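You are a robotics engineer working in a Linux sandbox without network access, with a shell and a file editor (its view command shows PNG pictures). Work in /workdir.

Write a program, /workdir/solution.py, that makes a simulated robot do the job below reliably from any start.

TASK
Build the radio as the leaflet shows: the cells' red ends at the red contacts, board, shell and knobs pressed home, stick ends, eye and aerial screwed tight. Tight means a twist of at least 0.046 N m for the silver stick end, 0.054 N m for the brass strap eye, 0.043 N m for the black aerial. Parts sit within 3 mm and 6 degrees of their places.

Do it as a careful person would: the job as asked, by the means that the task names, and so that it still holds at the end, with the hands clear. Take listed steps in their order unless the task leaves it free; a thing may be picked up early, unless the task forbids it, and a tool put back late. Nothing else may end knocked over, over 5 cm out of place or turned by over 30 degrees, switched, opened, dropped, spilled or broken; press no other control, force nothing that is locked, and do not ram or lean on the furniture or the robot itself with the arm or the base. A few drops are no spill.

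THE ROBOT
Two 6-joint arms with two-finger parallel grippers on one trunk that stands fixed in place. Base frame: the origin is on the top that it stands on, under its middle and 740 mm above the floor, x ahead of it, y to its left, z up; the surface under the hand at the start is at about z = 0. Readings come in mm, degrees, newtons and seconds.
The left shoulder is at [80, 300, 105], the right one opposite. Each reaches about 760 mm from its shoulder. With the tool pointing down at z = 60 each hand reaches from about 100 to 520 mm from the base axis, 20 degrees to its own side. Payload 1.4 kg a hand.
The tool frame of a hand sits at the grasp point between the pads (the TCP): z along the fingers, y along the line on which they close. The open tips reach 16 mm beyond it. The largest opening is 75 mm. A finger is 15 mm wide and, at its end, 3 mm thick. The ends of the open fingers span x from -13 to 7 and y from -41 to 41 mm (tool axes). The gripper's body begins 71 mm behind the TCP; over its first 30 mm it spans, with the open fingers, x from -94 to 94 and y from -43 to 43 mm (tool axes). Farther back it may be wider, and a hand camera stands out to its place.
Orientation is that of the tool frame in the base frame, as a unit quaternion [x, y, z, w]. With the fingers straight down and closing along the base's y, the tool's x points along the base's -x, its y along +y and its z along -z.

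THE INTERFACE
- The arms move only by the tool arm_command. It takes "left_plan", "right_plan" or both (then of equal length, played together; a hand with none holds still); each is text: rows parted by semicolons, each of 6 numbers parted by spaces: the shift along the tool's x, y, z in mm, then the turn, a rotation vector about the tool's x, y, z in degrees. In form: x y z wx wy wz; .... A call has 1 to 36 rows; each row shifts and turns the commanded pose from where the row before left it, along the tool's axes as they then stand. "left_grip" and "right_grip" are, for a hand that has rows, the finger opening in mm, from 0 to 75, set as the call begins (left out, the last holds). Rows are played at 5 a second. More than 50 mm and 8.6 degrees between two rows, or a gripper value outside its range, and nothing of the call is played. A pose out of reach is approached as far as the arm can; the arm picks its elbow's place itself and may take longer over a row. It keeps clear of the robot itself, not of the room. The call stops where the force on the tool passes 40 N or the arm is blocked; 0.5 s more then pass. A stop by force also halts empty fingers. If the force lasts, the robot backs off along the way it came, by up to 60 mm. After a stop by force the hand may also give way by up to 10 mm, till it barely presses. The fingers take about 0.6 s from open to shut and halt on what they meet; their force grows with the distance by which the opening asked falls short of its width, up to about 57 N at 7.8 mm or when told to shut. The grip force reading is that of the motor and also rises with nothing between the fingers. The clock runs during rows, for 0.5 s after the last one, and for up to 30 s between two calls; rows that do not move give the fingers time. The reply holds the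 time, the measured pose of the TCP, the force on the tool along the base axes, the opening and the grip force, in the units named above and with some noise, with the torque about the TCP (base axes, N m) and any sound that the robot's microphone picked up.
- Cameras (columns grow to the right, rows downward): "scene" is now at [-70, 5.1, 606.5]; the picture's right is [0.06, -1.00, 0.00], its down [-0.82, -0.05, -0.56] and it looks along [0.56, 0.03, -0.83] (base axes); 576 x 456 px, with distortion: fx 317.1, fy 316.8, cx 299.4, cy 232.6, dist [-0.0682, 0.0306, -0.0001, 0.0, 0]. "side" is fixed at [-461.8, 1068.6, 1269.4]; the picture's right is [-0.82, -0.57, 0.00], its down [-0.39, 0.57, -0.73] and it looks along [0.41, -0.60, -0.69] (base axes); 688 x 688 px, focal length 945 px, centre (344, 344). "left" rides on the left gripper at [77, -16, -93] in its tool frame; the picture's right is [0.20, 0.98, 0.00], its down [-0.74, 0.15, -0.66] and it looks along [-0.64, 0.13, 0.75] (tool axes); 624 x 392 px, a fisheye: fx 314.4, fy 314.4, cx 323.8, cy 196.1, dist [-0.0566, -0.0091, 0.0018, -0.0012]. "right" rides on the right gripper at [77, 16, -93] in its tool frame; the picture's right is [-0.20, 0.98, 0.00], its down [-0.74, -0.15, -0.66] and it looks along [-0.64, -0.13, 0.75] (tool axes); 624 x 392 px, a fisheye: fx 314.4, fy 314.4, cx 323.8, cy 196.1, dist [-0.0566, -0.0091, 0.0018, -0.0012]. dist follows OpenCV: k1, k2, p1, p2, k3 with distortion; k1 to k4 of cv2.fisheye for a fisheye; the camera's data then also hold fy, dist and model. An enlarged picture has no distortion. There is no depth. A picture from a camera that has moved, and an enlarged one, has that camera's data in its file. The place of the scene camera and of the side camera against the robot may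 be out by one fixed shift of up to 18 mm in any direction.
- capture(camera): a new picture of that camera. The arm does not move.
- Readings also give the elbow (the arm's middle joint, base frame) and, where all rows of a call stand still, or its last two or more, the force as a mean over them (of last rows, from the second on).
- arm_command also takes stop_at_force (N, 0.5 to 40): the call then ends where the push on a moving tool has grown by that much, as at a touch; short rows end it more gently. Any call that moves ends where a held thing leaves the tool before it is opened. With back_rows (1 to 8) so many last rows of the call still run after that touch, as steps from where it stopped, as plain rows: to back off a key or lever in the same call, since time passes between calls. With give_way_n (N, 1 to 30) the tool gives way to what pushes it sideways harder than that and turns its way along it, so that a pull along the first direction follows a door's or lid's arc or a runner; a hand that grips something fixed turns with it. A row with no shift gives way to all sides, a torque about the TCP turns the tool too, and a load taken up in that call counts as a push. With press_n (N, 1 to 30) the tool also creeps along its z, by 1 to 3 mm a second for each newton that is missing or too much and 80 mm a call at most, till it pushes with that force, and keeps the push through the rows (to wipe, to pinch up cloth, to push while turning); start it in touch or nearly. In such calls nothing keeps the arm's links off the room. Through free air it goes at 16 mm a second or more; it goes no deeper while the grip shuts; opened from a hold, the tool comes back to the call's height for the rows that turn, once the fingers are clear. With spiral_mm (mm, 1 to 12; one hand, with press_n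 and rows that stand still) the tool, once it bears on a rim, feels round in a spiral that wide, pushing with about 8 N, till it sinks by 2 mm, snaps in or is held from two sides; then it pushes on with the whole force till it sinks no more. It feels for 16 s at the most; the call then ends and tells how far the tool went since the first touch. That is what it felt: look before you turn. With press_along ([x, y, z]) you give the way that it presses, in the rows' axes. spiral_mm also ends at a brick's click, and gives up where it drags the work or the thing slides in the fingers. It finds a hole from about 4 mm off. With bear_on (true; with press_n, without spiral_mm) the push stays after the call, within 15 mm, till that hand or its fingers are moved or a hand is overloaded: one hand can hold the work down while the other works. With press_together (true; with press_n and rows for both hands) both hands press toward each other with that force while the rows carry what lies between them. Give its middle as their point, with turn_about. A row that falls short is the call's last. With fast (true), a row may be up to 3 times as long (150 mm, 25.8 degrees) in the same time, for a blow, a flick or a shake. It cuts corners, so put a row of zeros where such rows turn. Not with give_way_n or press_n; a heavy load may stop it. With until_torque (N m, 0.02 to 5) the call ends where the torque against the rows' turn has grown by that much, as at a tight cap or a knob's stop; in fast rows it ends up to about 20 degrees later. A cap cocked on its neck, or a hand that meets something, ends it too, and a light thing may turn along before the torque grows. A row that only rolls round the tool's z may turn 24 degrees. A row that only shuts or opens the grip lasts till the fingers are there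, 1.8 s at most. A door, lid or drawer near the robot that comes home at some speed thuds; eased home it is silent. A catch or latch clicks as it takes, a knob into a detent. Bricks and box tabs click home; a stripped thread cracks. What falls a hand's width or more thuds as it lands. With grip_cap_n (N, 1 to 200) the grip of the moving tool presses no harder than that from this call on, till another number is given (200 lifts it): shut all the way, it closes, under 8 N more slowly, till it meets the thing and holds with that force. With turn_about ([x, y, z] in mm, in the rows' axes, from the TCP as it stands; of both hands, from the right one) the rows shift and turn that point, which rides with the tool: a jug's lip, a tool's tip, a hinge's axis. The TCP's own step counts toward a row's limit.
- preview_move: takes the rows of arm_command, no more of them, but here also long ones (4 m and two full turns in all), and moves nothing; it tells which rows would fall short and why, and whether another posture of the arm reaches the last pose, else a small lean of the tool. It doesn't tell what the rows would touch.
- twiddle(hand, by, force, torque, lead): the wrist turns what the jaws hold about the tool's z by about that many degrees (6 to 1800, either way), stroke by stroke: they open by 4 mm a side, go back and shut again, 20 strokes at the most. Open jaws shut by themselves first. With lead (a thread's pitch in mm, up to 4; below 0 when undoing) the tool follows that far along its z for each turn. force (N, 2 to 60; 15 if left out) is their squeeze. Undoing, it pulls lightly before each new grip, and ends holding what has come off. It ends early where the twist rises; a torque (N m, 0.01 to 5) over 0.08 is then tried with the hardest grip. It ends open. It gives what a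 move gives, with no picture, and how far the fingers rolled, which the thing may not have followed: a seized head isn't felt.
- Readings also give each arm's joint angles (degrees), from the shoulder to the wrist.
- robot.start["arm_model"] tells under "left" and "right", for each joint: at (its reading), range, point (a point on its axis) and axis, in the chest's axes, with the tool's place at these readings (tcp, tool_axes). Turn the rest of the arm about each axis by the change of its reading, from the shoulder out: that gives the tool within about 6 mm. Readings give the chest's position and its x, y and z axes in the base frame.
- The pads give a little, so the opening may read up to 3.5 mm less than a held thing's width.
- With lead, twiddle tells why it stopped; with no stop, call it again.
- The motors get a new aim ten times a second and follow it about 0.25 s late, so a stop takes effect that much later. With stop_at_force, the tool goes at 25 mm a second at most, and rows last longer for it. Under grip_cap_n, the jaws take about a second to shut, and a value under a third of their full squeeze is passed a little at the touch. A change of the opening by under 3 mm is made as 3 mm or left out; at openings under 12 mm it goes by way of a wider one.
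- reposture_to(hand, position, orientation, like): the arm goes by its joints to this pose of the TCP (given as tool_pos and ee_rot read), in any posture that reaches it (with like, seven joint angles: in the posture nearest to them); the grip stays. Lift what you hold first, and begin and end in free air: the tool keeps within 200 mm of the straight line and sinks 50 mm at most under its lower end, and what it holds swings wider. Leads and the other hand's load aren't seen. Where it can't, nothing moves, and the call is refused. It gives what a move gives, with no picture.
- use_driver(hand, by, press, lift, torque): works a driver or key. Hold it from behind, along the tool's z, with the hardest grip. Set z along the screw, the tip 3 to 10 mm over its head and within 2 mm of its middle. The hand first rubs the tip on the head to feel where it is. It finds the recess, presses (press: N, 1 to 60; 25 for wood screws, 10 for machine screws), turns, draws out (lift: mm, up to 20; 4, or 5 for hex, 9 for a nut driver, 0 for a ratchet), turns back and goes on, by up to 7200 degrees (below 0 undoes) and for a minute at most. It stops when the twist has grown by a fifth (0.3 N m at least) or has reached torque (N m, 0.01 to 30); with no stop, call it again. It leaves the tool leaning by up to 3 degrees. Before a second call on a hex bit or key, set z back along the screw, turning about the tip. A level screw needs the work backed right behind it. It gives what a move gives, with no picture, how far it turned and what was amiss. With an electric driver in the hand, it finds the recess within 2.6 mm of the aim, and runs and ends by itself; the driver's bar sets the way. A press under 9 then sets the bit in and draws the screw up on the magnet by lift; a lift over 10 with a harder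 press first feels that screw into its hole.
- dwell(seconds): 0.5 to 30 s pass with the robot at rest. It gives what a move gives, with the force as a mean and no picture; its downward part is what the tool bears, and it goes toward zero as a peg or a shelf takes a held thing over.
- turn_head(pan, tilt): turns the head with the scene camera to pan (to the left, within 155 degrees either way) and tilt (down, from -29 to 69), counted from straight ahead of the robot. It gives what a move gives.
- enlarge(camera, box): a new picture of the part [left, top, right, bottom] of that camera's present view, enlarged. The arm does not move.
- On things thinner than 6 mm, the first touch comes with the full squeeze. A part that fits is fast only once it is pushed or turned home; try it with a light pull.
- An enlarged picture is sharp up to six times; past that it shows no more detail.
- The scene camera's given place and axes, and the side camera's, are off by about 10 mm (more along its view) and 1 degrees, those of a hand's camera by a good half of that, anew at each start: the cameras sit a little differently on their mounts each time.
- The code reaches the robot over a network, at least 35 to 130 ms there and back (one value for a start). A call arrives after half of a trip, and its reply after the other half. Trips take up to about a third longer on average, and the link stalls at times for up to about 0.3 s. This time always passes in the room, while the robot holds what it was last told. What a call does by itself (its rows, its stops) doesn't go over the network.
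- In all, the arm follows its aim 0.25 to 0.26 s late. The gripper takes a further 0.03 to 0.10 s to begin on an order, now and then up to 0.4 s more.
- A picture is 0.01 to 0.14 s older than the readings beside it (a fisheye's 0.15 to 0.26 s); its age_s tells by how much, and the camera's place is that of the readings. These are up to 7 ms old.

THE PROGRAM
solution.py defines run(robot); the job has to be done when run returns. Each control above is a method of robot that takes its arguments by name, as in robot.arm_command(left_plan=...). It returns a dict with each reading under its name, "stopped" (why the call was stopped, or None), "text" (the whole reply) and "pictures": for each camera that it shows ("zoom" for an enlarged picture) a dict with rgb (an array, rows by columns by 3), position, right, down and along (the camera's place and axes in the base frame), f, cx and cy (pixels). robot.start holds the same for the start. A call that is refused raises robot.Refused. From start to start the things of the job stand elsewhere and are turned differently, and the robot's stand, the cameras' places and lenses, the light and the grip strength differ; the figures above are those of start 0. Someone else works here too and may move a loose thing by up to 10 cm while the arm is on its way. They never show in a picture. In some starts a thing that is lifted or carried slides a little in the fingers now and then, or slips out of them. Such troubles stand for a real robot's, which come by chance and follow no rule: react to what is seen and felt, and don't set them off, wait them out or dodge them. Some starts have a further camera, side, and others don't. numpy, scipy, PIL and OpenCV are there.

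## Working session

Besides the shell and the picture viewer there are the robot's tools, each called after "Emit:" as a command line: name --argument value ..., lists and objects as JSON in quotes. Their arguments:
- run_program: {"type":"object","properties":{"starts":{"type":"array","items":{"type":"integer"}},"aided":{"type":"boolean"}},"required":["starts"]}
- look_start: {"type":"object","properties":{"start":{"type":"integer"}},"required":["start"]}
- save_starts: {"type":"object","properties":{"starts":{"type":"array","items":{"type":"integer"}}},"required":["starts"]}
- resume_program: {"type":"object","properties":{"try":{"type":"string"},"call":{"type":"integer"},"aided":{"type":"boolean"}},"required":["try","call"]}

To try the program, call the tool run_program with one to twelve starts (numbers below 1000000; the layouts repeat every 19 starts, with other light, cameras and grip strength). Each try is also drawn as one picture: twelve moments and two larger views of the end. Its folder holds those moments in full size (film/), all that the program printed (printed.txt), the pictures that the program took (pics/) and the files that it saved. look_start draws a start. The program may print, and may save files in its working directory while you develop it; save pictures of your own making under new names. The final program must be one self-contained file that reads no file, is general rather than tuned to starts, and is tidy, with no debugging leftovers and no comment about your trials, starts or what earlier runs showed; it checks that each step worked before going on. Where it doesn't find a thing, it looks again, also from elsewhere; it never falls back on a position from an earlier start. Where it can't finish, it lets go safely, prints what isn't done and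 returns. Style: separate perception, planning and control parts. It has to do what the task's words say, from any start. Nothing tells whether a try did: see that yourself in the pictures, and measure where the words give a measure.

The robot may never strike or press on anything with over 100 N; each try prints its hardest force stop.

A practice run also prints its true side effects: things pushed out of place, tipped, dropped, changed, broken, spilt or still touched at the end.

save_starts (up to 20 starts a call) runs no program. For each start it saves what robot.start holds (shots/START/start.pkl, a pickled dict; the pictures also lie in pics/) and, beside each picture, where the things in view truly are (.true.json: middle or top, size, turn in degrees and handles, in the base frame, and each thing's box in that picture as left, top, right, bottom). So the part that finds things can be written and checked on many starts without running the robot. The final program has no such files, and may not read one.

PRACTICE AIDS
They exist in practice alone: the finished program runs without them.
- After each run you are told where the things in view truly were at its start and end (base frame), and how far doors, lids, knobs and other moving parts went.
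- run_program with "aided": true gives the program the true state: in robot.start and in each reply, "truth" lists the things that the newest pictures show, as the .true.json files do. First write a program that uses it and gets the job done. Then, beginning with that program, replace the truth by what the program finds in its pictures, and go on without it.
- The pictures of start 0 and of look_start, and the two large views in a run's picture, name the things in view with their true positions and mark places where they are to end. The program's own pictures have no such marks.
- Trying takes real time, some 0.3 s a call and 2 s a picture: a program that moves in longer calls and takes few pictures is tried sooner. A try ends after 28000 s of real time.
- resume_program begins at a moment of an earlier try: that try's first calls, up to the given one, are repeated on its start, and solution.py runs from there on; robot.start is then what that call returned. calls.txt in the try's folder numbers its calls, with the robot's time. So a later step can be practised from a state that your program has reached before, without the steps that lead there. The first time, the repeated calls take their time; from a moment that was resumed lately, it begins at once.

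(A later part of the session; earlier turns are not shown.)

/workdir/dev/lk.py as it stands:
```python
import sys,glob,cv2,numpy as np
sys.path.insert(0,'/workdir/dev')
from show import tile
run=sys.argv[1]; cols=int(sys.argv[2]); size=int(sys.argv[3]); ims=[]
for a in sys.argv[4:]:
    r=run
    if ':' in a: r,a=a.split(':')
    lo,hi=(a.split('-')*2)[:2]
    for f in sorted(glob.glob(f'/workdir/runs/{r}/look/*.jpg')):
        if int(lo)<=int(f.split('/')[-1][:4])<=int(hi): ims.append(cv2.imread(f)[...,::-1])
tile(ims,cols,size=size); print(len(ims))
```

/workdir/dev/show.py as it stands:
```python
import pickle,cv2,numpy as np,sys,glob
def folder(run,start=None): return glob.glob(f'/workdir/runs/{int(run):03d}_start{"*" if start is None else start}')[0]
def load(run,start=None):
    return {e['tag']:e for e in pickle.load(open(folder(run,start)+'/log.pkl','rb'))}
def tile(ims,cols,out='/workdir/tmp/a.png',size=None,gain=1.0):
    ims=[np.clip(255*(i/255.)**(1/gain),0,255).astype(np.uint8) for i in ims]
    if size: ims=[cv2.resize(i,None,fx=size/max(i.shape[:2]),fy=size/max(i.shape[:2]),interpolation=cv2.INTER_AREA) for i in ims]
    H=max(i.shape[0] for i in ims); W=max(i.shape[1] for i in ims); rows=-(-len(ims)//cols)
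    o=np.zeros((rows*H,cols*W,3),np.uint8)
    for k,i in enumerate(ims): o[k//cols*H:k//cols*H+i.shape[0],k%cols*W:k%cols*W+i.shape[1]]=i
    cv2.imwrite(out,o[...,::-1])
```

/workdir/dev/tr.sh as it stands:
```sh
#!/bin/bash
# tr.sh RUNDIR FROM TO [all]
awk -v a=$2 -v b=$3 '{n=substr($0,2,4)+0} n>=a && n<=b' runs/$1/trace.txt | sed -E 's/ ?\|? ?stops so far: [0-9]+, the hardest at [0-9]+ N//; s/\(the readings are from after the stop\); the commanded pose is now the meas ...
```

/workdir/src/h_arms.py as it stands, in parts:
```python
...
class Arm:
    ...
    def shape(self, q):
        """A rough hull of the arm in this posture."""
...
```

```bash
cd /workdir; W=230 dev/tr.sh 023_start84 314 416 | grep -v "radio seen" | awk 'NR<12 || NR>22' | head -80
```

```text
[ 314 505.1] seated display [ 0.09 -0.42 0.79 0.52] 0.89 seat vs truth [-0. -0. -0.1]
[ 314 505.1] STEP red gimbal 0
[ 314 505.1] line_up red gimbal 0
[ 314 505.1] leg left slant 15 last True cost 11.9 take [506. 160. 37.] put [318. 195. 41.] q [ 16. 50. 54. 72. 75. -50.]
[ 316 509.3] saw red gimbal 0.68 [506.5 157.1 32. ] up [-0.01 0.04 1. ] vs truth [ 0.4 -0.2 -0. ]
[ 316 509.3] leg left slant 15 last True cost 8.3 take [505. 160. 38.] put [318. 195. 41.] q [ 17. 49. 55. 71. 78. -49.]
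[ 316 509.3] take red gimbal
[ 318 513.7] . l arm_com 9 {'stop_at_force': 15} [504.9 159.34 37.52] F [-0.5, -0.1, 0.4] w 52.3 0.1 
[ 321 517.4] . l arm_com 1 {'grip_cap_n': 45.0, 'left_grip': 0.0} [505.5 160.38 36.43] F [-2.3, 0.7, -0.3] w 41.3 41.6 
[ 322 517.4] held red gimbal 0.66 moved [-3.32 0.38 0.72] [ 0.59 -0.42 0.45] vs truth [ 1.3 -2.3 -0.9]
[ 325 520.7] . l arm_com 1 {'grip_cap_n': 45.0, 'left_grip': 0.0} [508.34 156.69 38.8 ] F [6.3, -2.1, 3.4] w 43.2 40.5 
[ 349 546.2] held red gimbal 0.32 moved [0.13 0.3 0.22] [-0.26 0.07 0.29] vs truth [-2.6 -2. 0.6]
[ 349 546.2] MISS red gimbal [-0.8 -0.47 9.76] [-0.17 -0.01 0.43]
[ 358 554.9] held red gimbal 0.32 moved [0.63 0.19 2.43] [ 1.98 -0.87 -0.11] vs truth [-1.9 -2.4 -1.2]
[ 358 554.9] MISS red gimbal [-0.77 -1.17 9.31] [-0.73 0.22 0.64]
[ 369 565.6] held red gimbal 0.31 moved [0.12 0.38 0.3 ] [0.21 0.26 0.98] vs truth [-2.1 -2.3 0.9]
[ 369 565.6] MISS red gimbal [ 0.19 -1.46 11.32] [-1.66 -0.06 0.86]
[ 375 571.2] held red gimbal 0.31 moved [0.13 0.49 0.39] [0.53 0.15 1.36] vs truth [-1.3 -0.9 1. ]
[ 375 571.2] MISS red gimbal [ 2.04 -1.06 10.95] [-1.73 0.72 -0.32]
[ 388 583.9] held red gimbal 0.29 moved [-0.17 -0.66 -0.54] [-0.74 -0.34 -0.35] vs truth [-2.4 -1.5 1.9]
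[ 388 583.9] MISS red gimbal [ 0.35 -0.16 11.09] [-1.59 -0.24 0.05]
[ 388 583.9] enter
[ 389 586.7] . l arm_com 12 {'stop_at_force': 6.0} [319.61 197.15 49.43] F [-0.8, -0.6, 2.1] w 42.7 38.3 stopped in row 8 (left hand): the force on the tool changed by as much as was asked; the commanded pose now lies on the row's
[ 390 586.7] held red gimbal 0.28 moved [ 0.13 -0.18 0.32] [-0.6 -0.19 -0.06] vs truth [-3.2 -1.5 0.6]
[ 390 586.7] MISS red gimbal [-0.28 1.46 6.89] [-0.65 0.69 -0.25]
[ 392 589.2] next aim [ 0.95 0.09 -0.89] ray [ 0.73 0.07 -0.68]
[ 392 589.2] aim 0
[ 393 589.2] held red gimbal 0.36 moved [-0.72 0.79 1.25] [13.5 0.06 -0.03] vs truth [-2.7 -1.1 0.9]
[ 393 589.2] MISS red gimbal [-4.29 2.08 10.29] [-1.11 13.46 -0.19]
[ 393 589.2] carry_over 0
[ 393 589.2] SETBACK carry_over the red gimbal has shifted too far in the fingers
[ 393 589.2] SETBACK aim the red gimbal has shifted too far in the fingers
[ 393 589.2] SETBACK insert the red gimbal has shifted too far in the fingers
[ 393 589.2] FAILED red gimbal the red gimbal has shifted too far in the fingers
[ 393 589.2] recover 0
[ 394 590.7] . l arm_com 1 {'grip_cap_n': 45.0, 'left_grip': 0.0} [319.64 196.79 53.4 ] F [1.9, -1.2, 0.3] w 42.7 38.5 
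[ 396 592.3] held red gimbal 0.33 moved [ 0.03 -0.14 0.08] [-0.14 0.82 0.64] vs truth [-2.7 -0.6 0.2]
[ 396 592.3] set_down 0
[ 398 598.7] held red gimbal 0.32 moved [-0.19 0.09 -0.24] [0.78 0.49 0.23] vs truth [-1.6 0.9 0.1]
[ 400 601.9] . l arm_com 5 {'stop_at_force': 15} [149.5 9.71 32.55] F [-0.4, 2.3, 6.7] w 42.5 37.1 
[ 404 607.6] survey
[ 416 614.7] STEP red gimbal 0
[ 416 614.7] line_up red gimbal 0
[ 416 614.7] leg left slant 0 last True cost 3.6 take [152. 5. 28.] put [321. 195. 40.] q [ 70. 22. 102. 60. 88. -1.]
```

```bash
cd /workdir; W=230 dev/tr.sh 023_start84 321 332 all | grep -v "radio seen" | head -30; python dev/lk.py 023_start84 4 400 322 326 330 393; tail -22 runs/023_start89/trace.txt | cut -c1-150; cp tmp/a.png tmp/b.png; python dev/lk.py 023_start89 5 330 554 558 565 570 575 577 600-612
```

```text
[ 321 517.4] . l arm_com 1 {'grip_cap_n': 45.0, 'left_grip': 0.0} [505.5 160.38 36.43] F [-2.3, 0.7, -0.3] w 41.3 41.6 
[ 322 517.4] held red gimbal 0.66 moved [-3.32 0.38 0.72] [ 0.59 -0.42 0.45] vs truth [ 1.3 -2.3 -0.9]
[ 323 518.7] . l arm_com 1 {'left_grip': 52.0} [505.5 160.38 36.43] F [-1.1, 1.0, -0.2] w 52.3 0.1 
[ 324 519.7] . l arm_com 2 [507.55 156.78 38.43] F [-3.6, 1.4, -1.0] w 52.3 0.0 
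[ 325 520.7] . l arm_com 1 {'grip_cap_n': 45.0, 'left_grip': 0.0} [508.34 156.69 38.8 ] F [6.3, -2.1, 3.4] w 43.2 40.5 
[ 326 520.7] held red gimbal 0.26 moved [-0.42 -0.81 0.09] [-0.4 -0.05 -0.78] vs truth [-3. -0.7 1. ]
[ 327 522.5] . l arm_com 4 [507.66 156.99 60.19] F [-1.9, 1.6, -1.3] w 43.2 40.9 
[ 327 522.5] insert 0
[ 327 522.5] carry_over 0
[ 328 526.6] . l arm_com 17 [317.76 194.95 72.8 ] F [-0.3, 0.0, 0.2] w 43.2 40.8 
[ 328 526.6] aim 0
[ 329 526.6] held red gimbal 0.26 moved [ 0.12 -0.77 0.74] [ 0.17 -0.23 -0.4 ] vs truth [-3.7 -3.2 0.6]
[ 329 526.6] MISS red gimbal [-0.69 0.73 30.26] [-0.18 1.06 -0.21]
[ 330 529.1] . l arm_com 7 {'stop_at_force': 15} [317.3 195.08 53.33] F [0.0, 0.5, 0.2] w 43.2 39.8 
[ 331 529.1] held red gimbal 0.27 moved [ 0.16 -0.67 0.81] [ 0.12 -0.03 -0.27] vs truth [-3.2 -2.9 -0.1]
[ 331 529.1] MISS red gimbal [-0.88 0.56 10.87] [-0.14 0.62 -0.01]
[ 332 530.5] . l arm_com 2 [317.4 195.46 52.68] F [0.0, 1.0, 0.1] w 43.2 40.0 
3
  File "solution.py", line 2290, in choose
    self.hunt(kind)
    ~~~~~~~~~^^^^^^
  File "solution.py", line 2778, in w
    try: return f(s, *a, **k)
                ~^^^^^^^^^^^^
  File "solution.py", line 2279, in hunt
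    bench.search(hand.picture, [hand.picture(spot, 170)])
    ~~~~~~~~~~~~^^^^^^^^^^^^^^^^^^^^^^^^^^^^^^^^^^^^^^^^^
  File "solution.py", line 2771, in w
    r = f(*a, **k); g(r, *a, **k); return r
  File "solution.py", line 1223, in search
    tried[key] = self.sight(view(point, 2 * kind.radius + 15), part, point, kind.radius / 2)
                 ~~~~~~~~~~^^^^^^^^^^^^^^^^^^^^^^^^^^^^^^^^^^^^^^^^^^^^^^^^^^^^^^^^^^^^^^^^^
  File "solution.py", line 1198, in sight
    sighting = locate(picture, kind, near, reach, ground, hiders, others)
  File "solution.py", line 998, in locate
    return best_of(sightings)
  File "solution.py", line 1006, in best_of
    return max(sightings, key=lambda sighting: sighting.score)
ValueError: max() iterable argument is empty

6
```

View /workdir/tmp/b.png

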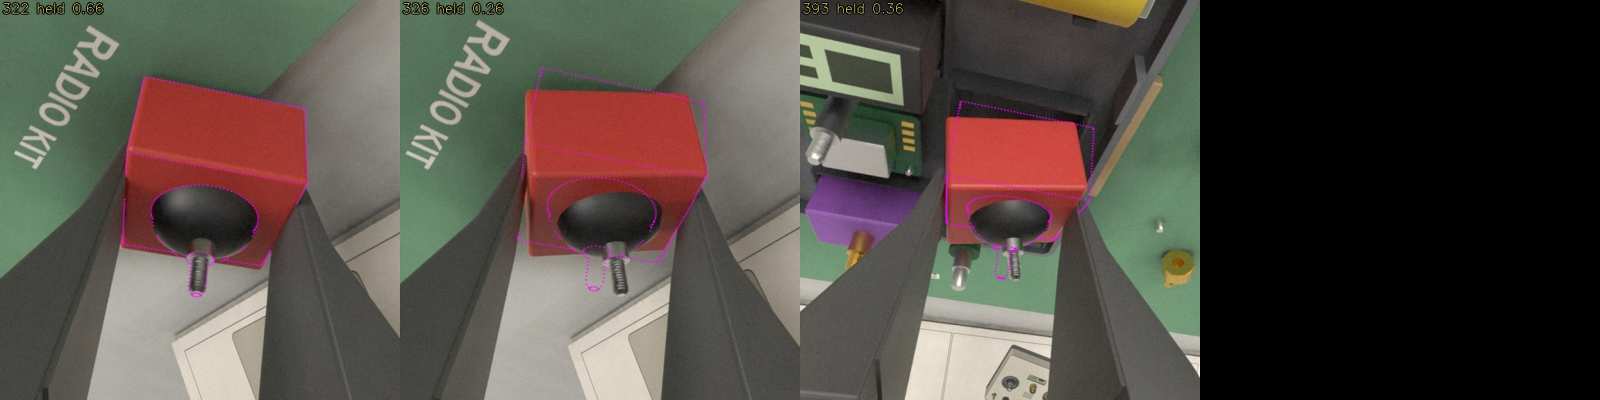

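View /workdir/tmp/a.png

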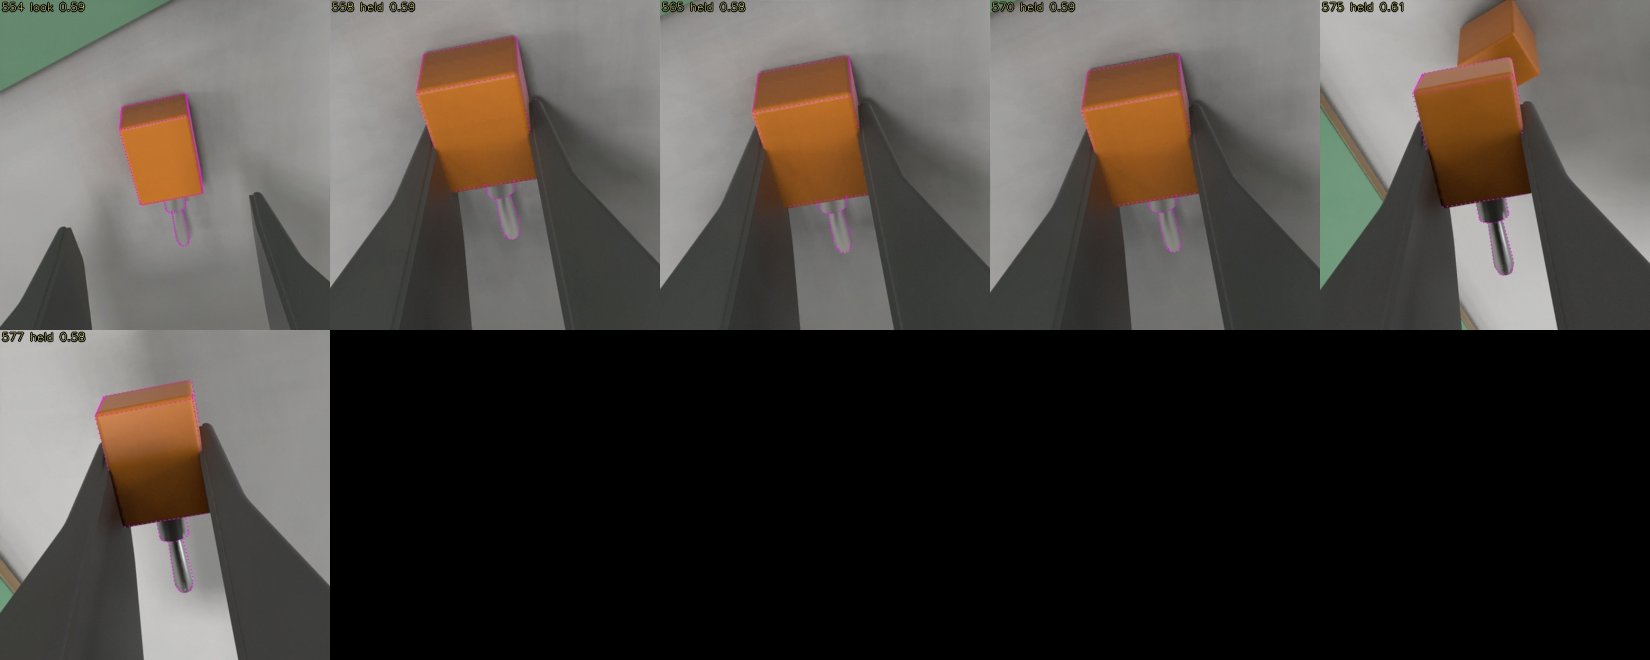

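```bash
cd /workdir; cat src/f_find.py
```

```text
# ======================================================================
# Perception: finding a part in a picture
# ======================================================================

# Each colour as log red/green, log blue/green, the spread of these, and its
# range of log brightness against the mat.
PAINTS = {
    'red': (1.00, -0.09, 0.28, -1.7, 1.0), 'orange': (0.58, -0.88, 0.22, -1.2, 1.0),
    'yellow': (0.15, -0.95, 0.22, -0.6, 1.5), 'brass': (0.10, -0.76, 0.25, -1.0, 1.2),
    'blue': (-0.66, 0.48, 0.25, -1.1, 1.0), 'purple': (0.50, 0.76, 0.25, -1.5, 1.0),
    'green': (-0.72, -0.38, 0.18, -1.2, 0.0), 'screen': (-0.13, -0.21, 0.18, -0.1, 1.5),
    'black': (-0.04, 0.00, 0.30, -4.0, -0.55), 'silver': (-0.03, -0.02, 0.19, -0.75, 1.5),
    'shell': (-0.04, 0.04, 0.2, -1.6, 0.1), 'white': (0.01, -0.01, 0.15, 0.0, 1.5), 'mat': (-0.37, -0.22, 0.14, -1.0, 1.0)}
EDGE_DIRECTIONS = 8


def hue_likeness(tones, colour):
    red, blue, spread = PAINTS[colour][:3]
    distance = (tones[..., 0] - tones[..., 1] - red) ** 2 + (tones[..., 2] - tones[..., 1] - blue) ** 2
    return np.exp(-0.5 * (distance / spread ** 2) ** 2)


def mat_brightness(tones):
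    """The log brightness that the mat has in this light, from the mat or else from the table."""
    tones = tones[::4, ::4].reshape(-1, 3)
    green = hue_likeness(tones, 'mat') > 0.5
    return np.median(tones[green, 1]) if green.mean() > 0.1 else np.percentile(tones[:, 1], 70) - 0.3


def likeness(tones, level, colour):
    """How well, from 0 to 1, these pixels show the colour."""
    low, high = PAINTS[colour][3:]
    brightness = tones[..., 1] - level
    return hue_likeness(tones, colour) * np.clip(0.5 + 3 * np.minimum(brightness - low, high - brightness), 0, 1)


def structure(tones):
    """The entries xx, yy, xy of the structure tensor of each pixel."""
    gx, gy = cv2.Sobel(tones, cv2.CV_32F, 1, 0) / 8, cv2.Sobel(tones, cv2.CV_32F, 0, 1) / 8
    return (gx * gx).sum(axis=2), (gy * gy).sum(axis=2), (gx * gy).sum(axis=2)


def silhouettes(picture, things, margin):
    """The pixels within a margin of the things, given as (shape, pose), that stand before the camera."""
    mask = np.zeros(picture.rgb.shape[:2], np.uint8)
    for shape, T in things:
        for corners in (apply(T, solid) for solid in shape.solids):
            if (apply(inverse(picture.T), corners)[:, 2] > 20).all():
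                cv2.fillConvexPoly(mask, cv2.convexHull(picture.project(corners).astype(np.int32)), 1)
    return cv2.dilate(mask, np.ones((2 * int(margin) + 1,) * 2)) > 0


def colour_patches(picture, kind, known):
    """Pixels and strengths of the patches with corners that have the colours and the size of this kind.

    What the known things cover counts far less.
    """
    scale = picture.scale(picture.at_height(picture.size / 2, MAT_TOP))
    size = 0.35 * kind.holds[0].width * scale
    fresh = np.where(silhouettes(picture, known, 3 * scale), 0.05, 1).astype(np.float32)
    xx, yy, xy = (cv2.GaussianBlur(fresh * entry / (1 + 20 * np.abs(entry)), (0, 0), size) for entry in structure(picture.tones))
    corners, level = size * (xx + yy - np.hypot(xx - yy, 2 * xy)), mat_brightness(picture.tones)
    coloured = np.mean([cv2.GaussianBlur(fresh * likeness(picture.tones, level, colour), (0, 0), size) ** 0.5
                        for colour in set(kind.shape.paints)], axis=0)
    strength = coloured * corners / (corners + 0.02)
    peaks = (strength == cv2.dilate(strength, np.ones((2 * int(size) + 1,) * 2))) & (strength > 0.01)
    return np.argwhere(peaks)[:, ::-1], strength[peaks]


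def visible_spots(picture, shape, T, hiders=()):
    """Pixels, colours and weights of the painted spots that the picture can show; silver may mirror the ground."""
    eye = apply(inverse(T), picture.eye)
    points, normals = shape.spots[:, :3], shape.spots[:, 3:]
    pixels, sight = picture.project(apply(T, points)), unit(eye - points)
    facing = (sight * normals).sum(axis=1)
    mirrored = (shape.paints == 'silver') & ((2 * facing[:, None] * normals - sight) @ T[2, :3] < -0.3)
    keep = np.flatnonzero((facing > 0.25) & ~mirrored & picture.contains(pixels, 2))
    keep = keep[~shape.hides(points[keep], eye)]
    keep = keep[~hidden(apply(T, points[keep]), picture.eye, hiders)]
    _, group, counts = np.unique(shape.paints[keep], return_inverse=True, return_counts=True)
    weights = counts[group] ** -0.5
    return pixels[keep], shape.paints[keep], weights / max(weights.sum(), 1e-9)


def colour_agreement(picture, shape, T, hiders=()):
    pixels, colours, weights = visible_spots(picture, shape, T, hiders)
    tones, level = picture.sample(picture.tones, pixels), mat_brightness(picture.tones)
    return sum(likeness(tones[colours == c], level, c) @ weights[colours == c] for c in set(colours))


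class Matcher:
    """Slides the looks of a shape over a coarse cut-out of a picture, but not over other things, given as (shape, pose)."""

    RADIUS = 24  # pixels that the shape's radius takes in the cut-out

    def __init__(self, picture, shape, centre, radius, reach, others=()):
        self.picture, self.shape, self.colours = picture, shape, sorted(set(shape.paints))
        scale = picture.scale(centre)
        self.zoom = min(1.0, self.RADIUS / (radius * scale))
        self.reach = int(np.ceil(reach * scale * self.zoom))
        half = int(1.7 * radius * scale * self.zoom) + self.reach
        self.origin = picture.project(centre) - half / self.zoom
        smooth = cv2.GaussianBlur(picture.tones, (0, 0), 0.4 / self.zoom)
        to_cut = self.zoom * np.c_[np.eye(2), -self.origin]
        tones = cv2.warpAffine(smooth, to_cut, (2 * half + 1,) * 2, borderMode=cv2.BORDER_REPLICATE)
        xx, yy, xy = structure(tones)
        direction, strength = np.arctan2(2 * xy, xx - yy) / 2, (xx + yy) / (xx + yy + 0.05 ** 2)
        layers = [cv2.GaussianBlur(strength * np.cos(direction - np.pi * k / EDGE_DIRECTIONS) ** 8, (0, 0), 0.8)
                  for k in range(EDGE_DIRECTIONS)]
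        level = mat_brightness(picture.tones)
        layers += [likeness(tones, level, colour) for colour in self.colours]
        covered = cv2.warpAffine(silhouettes(picture, others, 0).astype(np.float32), to_cut, tones.shape[:2])
        self.windows = np.lib.stride_tricks.sliding_window_view(
            np.array(layers, np.float32) * (1 - 0.7 * covered), (2 * self.reach + 1,) * 2, axis=(1, 2))

    def _votes(self, layers, pixels):
        cells = np.round((pixels - self.origin) * self.zoom).astype(int) - self.reach
        columns, rows = np.clip(cells, 0, self.windows.shape[1] - 1).T
        return self.windows[layers, rows, columns]

    def slide(self, T, middle, hiders=()):
        """The best score of the shape so turned, and its pose there, at the same height."""
        outline = Outline(self.picture, self.shape, T, hiders, limit=80)
        if len(outline.points) < 10:
            return 0.0, T
        directions = np.arctan2(outline.normals[:, 1], outline.normals[:, 0]) * EDGE_DIRECTIONS / np.pi
        scores = self._votes(np.round(directions).astype(int) % EDGE_DIRECTIONS, outline.pixels).mean(axis=0)
        pixels, colours, weights = visible_spots(self.picture, self.shape, T, hiders)
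        if len(pixels):
            layers = EDGE_DIRECTIONS + np.searchsorted(self.colours, colours)
            scores = scores + 0.4 * np.tensordot(weights, self._votes(layers, pixels), 1)
        row, column = np.unravel_index(scores.argmax(), scores.shape)
        centre = apply(T, middle)
        pixel = self.picture.project(centre) + (np.array([column, row]) - self.reach) / self.zoom
        return scores.max(), shifted(T, self.picture.at_height(pixel, centre[2]) - centre)


def narrowing(reach):
    """Search reaches that halve down to about a millimetre."""
    return np.geomspace(max(reach, 2.0), 1.0, max(2, round(np.log2(reach)) + 1))


def resting_turns(kind, uphill, step=8.0):
    """All the ways in which a part of this kind can lie level, or stand leaning where the ground has a step."""
    for up in kind.rests:
        period = 360 if abs(up[2]) < 0.5 else 360 / kind.symmetry if kind.symmetry else step
        for yaw in np.linspace(0, period, round(period / step), endpoint=False):
            yield rot_z(yaw) @ turn_onto(up, Z)
            if up is kind.rests[0] and norm(uphill) > 0.5 and kind.radius > 15:
                yield turn(13 * np.cross(unit(uphill), Z)) @ rot_z(yaw) @ turn_onto(up, Z)


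def standing(kind, R, spot):
    """The pose of a part, so turned, whose middle is over a spot of the ground."""
    return pose(spot - ((kind.corners - kind.middle) @ R[2]).min() * Z - R @ kind.middle, R)


def underside(shape, T):
    """Points along the edges and the lowest lines of a shape at pose T."""
    centres, axes, radii = shape.rounds[:, :3], shape.rounds[:, 3:6], shape.rounds[:, 6:7]
    lowest = centres - radii * unit(T[2, :3] - axes * (axes @ T[2, :3])[:, None])
    return apply(T, np.vstack([shape.edges[:, :3], lowest]))


def same_look(kind, A, B, shift=4.0, angle=20.0):
    """Do two poses of a part come to the same, as far as its symmetry lets one tell?"""
    if norm(apply(A, kind.middle) - apply(B, kind.middle)) > shift:
        return False
    return norm(step_between(A, nearest_twin(kind.symmetry, B, A))[3:]) < angle


def nearest_twin(symmetry, T, like):
    """Among the poses that this symmetry makes the same as T, the one that is turned most like the other."""
    D = T[:3, :3].T @ like[:3, :3]
    spin = np.degrees(np.arctan2(D[1, 0] - D[0, 1], D[0, 0] + D[1, 1]))
    if symmetry:
        spin = round(spin * symmetry / 360) * 360 / symmetry
    return T @ pose(R=rot_z(spin))


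@dataclass
class Sighting:
    T: np.ndarray
    score: float  # from 0 to 1, by edges and colours


def end_for_end(kind, T):
    return T @ pose(2 * kind.middle, rot_x(180))


def shows_other_end(picture, kind, T, hiders):
    """Has the end of a part that faces the camera a dark hole where it should be closed, or the other way round?"""
    facing = unit(apply(inverse(T), picture.eye) - kind.middle)[2]
    disc = kind.holds[0].width / 2 * np.vstack([share * circle(12) for share in np.linspace(0.1, 0.65, 6)])
    points = apply(T, disc + 2 * kind.middle * (facing > 0))
    if abs(facing) < 0.3 or hidden(points, picture.eye, hiders).mean() > 0.2:
        return False
    dark, bright = np.percentile(picture.sample(picture.tones, picture.project(points))[:, 1], (15, 85))
    return (bright - dark > 0.45) == (facing > 0)


def judge(picture, kind, fit, hiders=()):
    score = fit.support * (0.3 + 0.7 * colour_agreement(picture, kind.shape, fit.T, hiders))
    if kind is STICK_END and shows_other_end(picture, kind, fit.T, hiders):
        score *= 0.7
    return Sighting(fit.T, score if fit.length > kind.radius else 0.0)


def along_sight(picture, T, point, expected, tolerances, depth_error=np.inf):
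    """Slides a fitted part along the line of sight to one of its points, toward where that point is expected."""
    seen, weights = apply(T, point), np.power(tolerances, -2.0)
    ray = unit(seen - picture.eye)
    return shifted(T, ray * (weights * ray @ (expected - seen)) / (weights @ ray ** 2 + depth_error ** -2))


def fit_resting(picture, kind, T, ground, hiders=()):
    """Fits a part that rests on the ground, a height map: level if it can be, else leaning."""
    shape, reaches = kind.shape, narrowing(0.14 * kind.radius)

    def settled(T):
        points = underside(shape, T)
        return shifted(T, -Z * (points[:, 2] - ground.floor(points)).min())

    fit = fit_shape([picture], shape, T, belief(T, (10, 10, 1), 0.7, 15), [hiders], reaches)
    fit = leaning = fit_shape([picture], shape, fit.T, belief(T, (10, 10, 3), 0.7, 15), [hiders], reaches[-1:], T)
    for tolerance, reach in ((5, reaches), (2, reaches[-2:])):
        expected = settled(leaning.T)
        leaning = fit_shape([picture], shape, leaning.T, belief(expected, (10, 10, tolerance), 10, 15),
                            [hiders], reach, expected)
    uneven = np.ptp(ground.floor(underside(shape, leaning.T)[:, None] + 4 * circle(4))) > 1
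    if leaning.support > fit.support + (0.03 if uneven or kind is EYE else 0.08):
        fit = leaning
    sighting = judge(picture, kind, fit, hiders)
    expected, points = apply(settled(fit.T), kind.middle), underside(shape, settled(fit.T))
    perch = (ground.height(points, 0) - points[:, 2]).max() if ground.floor(expected) > MAT_TOP + 2 else 0
    sighting.T = along_sight(picture, fit.T, kind.middle, expected + perch / 2 * Z, (99, 99, 0.5 + perch / 2), kind.depth_error)
    return sighting


def locate(picture, kind, near, reach, ground, hiders, others, tries=6):
    """Looks for a resting part within reach of a point, however it may lie."""
    floor = ground.floor(near[None])[0]
    matcher = Matcher(picture, kind.shape, near, kind.radius, reach + 0.5 * kind.radius, others)
    matches = []
    for R in resting_turns(kind, np.minimum(ground.floor(near + kind.radius * circle(24)), MAT_TOP) @ circle(24) / 24):
        height = floor - ((kind.corners - kind.middle) @ R[2]).min()
        centre = picture.at_height(picture.project(near), height)
        matches.append(matcher.slide(pose(centre - R @ kind.middle, R), kind.middle, hiders))
    matches.sort(key=lambda match: -match[0])
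    starts = []
    for score, T in matches:
        if len(starts) < tries and score > 0.8 * matches[0][0] and not any(same_look(kind, T, S) for S in starts):
            starts.append(T)
    sightings = []
    for T in starts:
        centre = apply(T, kind.middle)
        lift = ground.floor(centre[None])[0] - floor
        T = shifted(T, picture.at_height(picture.project(centre), centre[2] + lift) - centre)
        sightings.append(fit_resting(picture, kind, T, ground, hiders))
    if kind is STICK_END:
        sightings.append(fit_resting(picture, kind, end_for_end(kind, best_of(sightings).T), ground, hiders))
    return best_of(sightings)


def share_in_view(picture, shape, T, hiders):
    return len(Outline(picture, shape, T, hiders).points) / max(len(Outline(picture, shape, T).points), 1)


def best_of(sightings):
    return max(sightings, key=lambda sighting: sighting.score)


def find_radio(picture, guess, reach, yaws, tilt):
    """Fits the back shell to a picture whose camera may be far from where it is thought to be."""
    matcher = Matcher(picture, BACK, guess[:3, 3], 75, reach)
    matches = sorted((matcher.slide(guess @ pose(R=rot_z(yaw)), 8 * Z, picture.hiders) for yaw in yaws), key=lambda m: -m[0])
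    fits = []
    for T, first in itertools.product([matches[0][1], guess, matches[1][1]], (6, 14)):
        fit = fit_shape([picture], BACK, T, belief(T, 20, tilt), [picture.hiders], narrowing(first))
        fits.append(fit_shape([picture], BACK, fit.T, belief(T, 40, 2 * tilt), [picture.hiders], (2, 1, 0.7)))
        if fits[-1].support > 0.68:
            break
    return max(fits, key=lambda fit: fit.support)


def find_leaflet(picture, guess):
    matcher = Matcher(picture, LEAFLET, apply(guess, (0, 80, 135)), 150, 180)
    starts = [matcher.slide(guess @ pose(R=rot_z(yaw)), (0, 80, 135))[1] for yaw in range(-15, 16, 3)]
    fits = [fit_shape([picture], LEAFLET, T, belief(T, (20, 20, 0.7), 0.2, 3), reaches=(14, 7, 4)) for T in starts]
    return max(fits, key=lambda fit: fit.support)


def find_fingers(pictures, openings):
    """Fits the fingers to pictures that are posed in the tool's frame, each with its own opening."""
    prior, first = belief(np.eye(4), 6, 0.6), finger_shape(openings[0])
    starts = [pose(shift) for shift in itertools.product((-7, 0, 7), (-6, 0, 6), (-7, 0, 7))]
    rough = [fit_shape(pictures[:1], first, T, prior, reaches=(4, 2), expected=np.eye(4)) for T in starts]
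    T = max(rough, key=lambda fit: fit.support).T
    return [fit_shape([picture], finger_shape(opening), T, prior, reaches=(2, 1, 0.7), expected=np.eye(4))
            for picture, opening in zip(pictures, openings)]


def fit_held(picture, kind, T, tolerances):
    """Fits a part between the fingers, where it is expected or else where it has slid or swung to.

    The tolerances tell how far the point at which it is held may have moved along the base's axes.
    """
    axes, hiders = picture.tool[:3, :3], [picture.hiders]
    held_at = apply(inverse(T) @ picture.tool, 12 * Z)

    def fitted(start, slide, swing, reaches):
        fit = fit_shape([picture], kind.shape, start, belief(T, (slide, 0.5, slide), (0.5, swing, 0.5), axes=axes),
                        hiders, reaches, T)
        return fit_shape([picture], kind.shape, fit.T, belief(T, slide + 2, (0.5, swing, 0.5), axes=axes),
                         hiders, (1, 0.8), T)

    firm = fitted(T, 0.8, 0.6, (3, 1.5))
    hinge = picture.tool @ pose(12 * Z)
    starts = [shifted(T, -drop * Z) for drop in (0, 5)]
    starts += [hinge @ pose(R=rot_y(swing)) @ inverse(hinge) @ T for swing in (-12, 12)]
    loose = max((fitted(start, 4, 10, (5, 2.5, 1.5)) for start in starts), key=lambda fit: fit.support)
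    sighting = judge(picture, kind, loose if loose.support > firm.support + 0.06 else firm, picture.hiders)
    sighting.T = along_sight(picture, sighting.T, held_at, hinge[:3, 3], tolerances)
    return sighting


def come_to_rest(kind, T, ground):
    """The pose into which a part that is let go at pose T will most likely settle."""
    upward = T[2, :3]
    choices = [Z, -Z, unit(upward * (1, 1, 0))] if not kind.spins else [side * axis for side in (1, -1) for axis in (X, Y, Z)]
    R = turn_onto(T[:3, :3] @ max(choices, key=lambda up: up @ upward), Z) @ T[:3, :3]
    centre = apply(T, kind.middle)
    return standing(kind, R, np.r_[centre[:2], ground.floor(centre)])
```

```bash
cd /workdir; ls runs/023_start89/pics | wc -l; ls runs/023_start89/pics | sed -n '400,412p'; ls runs/023_start89/pics | tail -5; sed -n 60,120p dev/lib.py; cat runs/023_start89/pics/005_zoom.json | head -c 600
```

```text
606
514_zoom.png
518_zoom.json
518_zoom.png
522_zoom.json
522_zoom.png
524_zoom.json
524_zoom.png
527_zoom.json
527_zoom.png
530_zoom.json
530_zoom.png
532_zoom.json
532_zoom.png
684_zoom.png
687_zoom.json
687_zoom.png
688_zoom.json
688_zoom.png
    k=size/2/r; im=np.clip(255*(pic.rgb/255.)**(1/gain),0,255).astype(np.uint8)
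    out=cv2.warpAffine(im,np.array([[k,0,size/2-k*c[0]],[0,k,size/2-k*c[1]]]),(size,size),flags=cv2.INTER_CUBIC)
    for j,(sh,T) in enumerate(items):
        o=Outline(pic,sh,T,hiders,limit=9000)
        for p in (o.pixels-c)*k+size/2: cv2.circle(out,tuple(np.round(p*16).astype(int)),7,[(255,0,255),(0,255,255),(255,255,0)][j%3],-1,cv2.LINE_AA,4)
    return out
def label(im,text):
    for i,t in enumerate(text.split('\n')): cv2.putText(im,t,(2,12+13*i),0,.42,(0,0,0),3); cv2.putText(im,t,(2,12+13*i),0,.42,(255,255,0))
    return im

import pickle
def kept(path):
    d=pickle.load(open(path,'rb')); rgb=cv2.imdecode(d['jpg'],1); pic=Picture(dict(rgb=rgb,f=d['f'],cx=d['centre'][0],cy=d['centre'][1]),d['T']); pic.tool=d['tool']; pic.read=d['read']; d['pic']=pic
    return d
def bench_of(d):
    b=Bench([Arm('left'),Arm('right')],d['radio'])
    for p,(n,T,s) in zip(b.parts,d['parts']): p.T,p.seat=T,s
    return b
def kept_hand(f):
    d=kept(f); side=0 if norm(d['tool'][:3,3]-Arm('left').forward(d['read'])[:3,3])<40 else 1
    d['pic'].hiders=[(finger_shape(round(2*d['widths'][side])/2),d['tool'],-.4)]; d['bench']=bench_of(d); return d
def scene_log(run,s):
    from show import folder
    f=folder(run,s); L=pickle.load(open(f+'/log.pkl','rb')); d=pickle.load(open(sorted(glob.glob(f+'/state/*.pkl'))[0],'rb'))
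    v=d['values']; arms=[Arm('left',v[:24].reshape(4,6)),Arm('right',v[24:48].reshape(4,6))]; b=Bench(arms,d['radio']); b.leaflet=(LEAFLET_STAND,d['leaflet'])
    for p,x in zip(b.parts,d['parts']): p.T,p.seat,p.sure=x
    pics=[]
    for e in L['pics'][L['n']:]:
        p=Picture(dict(rgb=cv2.imdecode(e['jpg'],1),f=e['f'],cx=e['centre'][0],cy=e['centre'][1]),e['T'],[(a.shape(q),np.eye(4),0.) for a,q in zip(arms,e['q'])]); p.point,p.radius=e['point'],e['radius']; pics.append(p)
    return b,pics
{"position": [-73.6, 19.9, 604.9], "right": [0.2251, -0.9743, 0.0], "down": [-0.8137, -0.188, -0.5501], "along": [0.536, 0.1238, -0.8351], "f": 413.2, "cx": 288.5, "cy": 227.9, "age_s": 0.019}
```

```bash
cd /workdir; cat > dev/pics.py <<'EOF'
import sys,glob,cv2,numpy as np
run,cols,size,a,b=sys.argv[1],*map(int,sys.argv[2:6]); ims=[]
for f in sorted(glob.glob(f'/workdir/runs/{run}/pics/*_zoom.png'),key=lambda f:int(f.split('/')[-1].split('_')[0])):
    n=int(f.split('/')[-1].split('_')[0])
    if a<=n<=b:
        im=cv2.imread(f); k=size/max(im.shape[:2]); im=cv2.resize(im,None,fx=k,fy=k,interpolation=cv2.INTER_AREA); o=np.zeros((size,size,3),np.uint8); o[:im.shape[0],:im.shape[1]]=im[:size,:size]; cv2.putText(o,str(n),(3,15),0,.5,(0,255,255)); ims.append(o)
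while len(ims)%cols: ims.append(ims[0]*0)
cv2.imwrite('/workdir/tmp/a.png',np.vstack([np.hstack(ims[k:k+cols]) for k in range(0,len(ims),cols)])); print(len(ims))
EOF
python dev/pics.py 023_start89 7 240 625 690
```

```text
56
```

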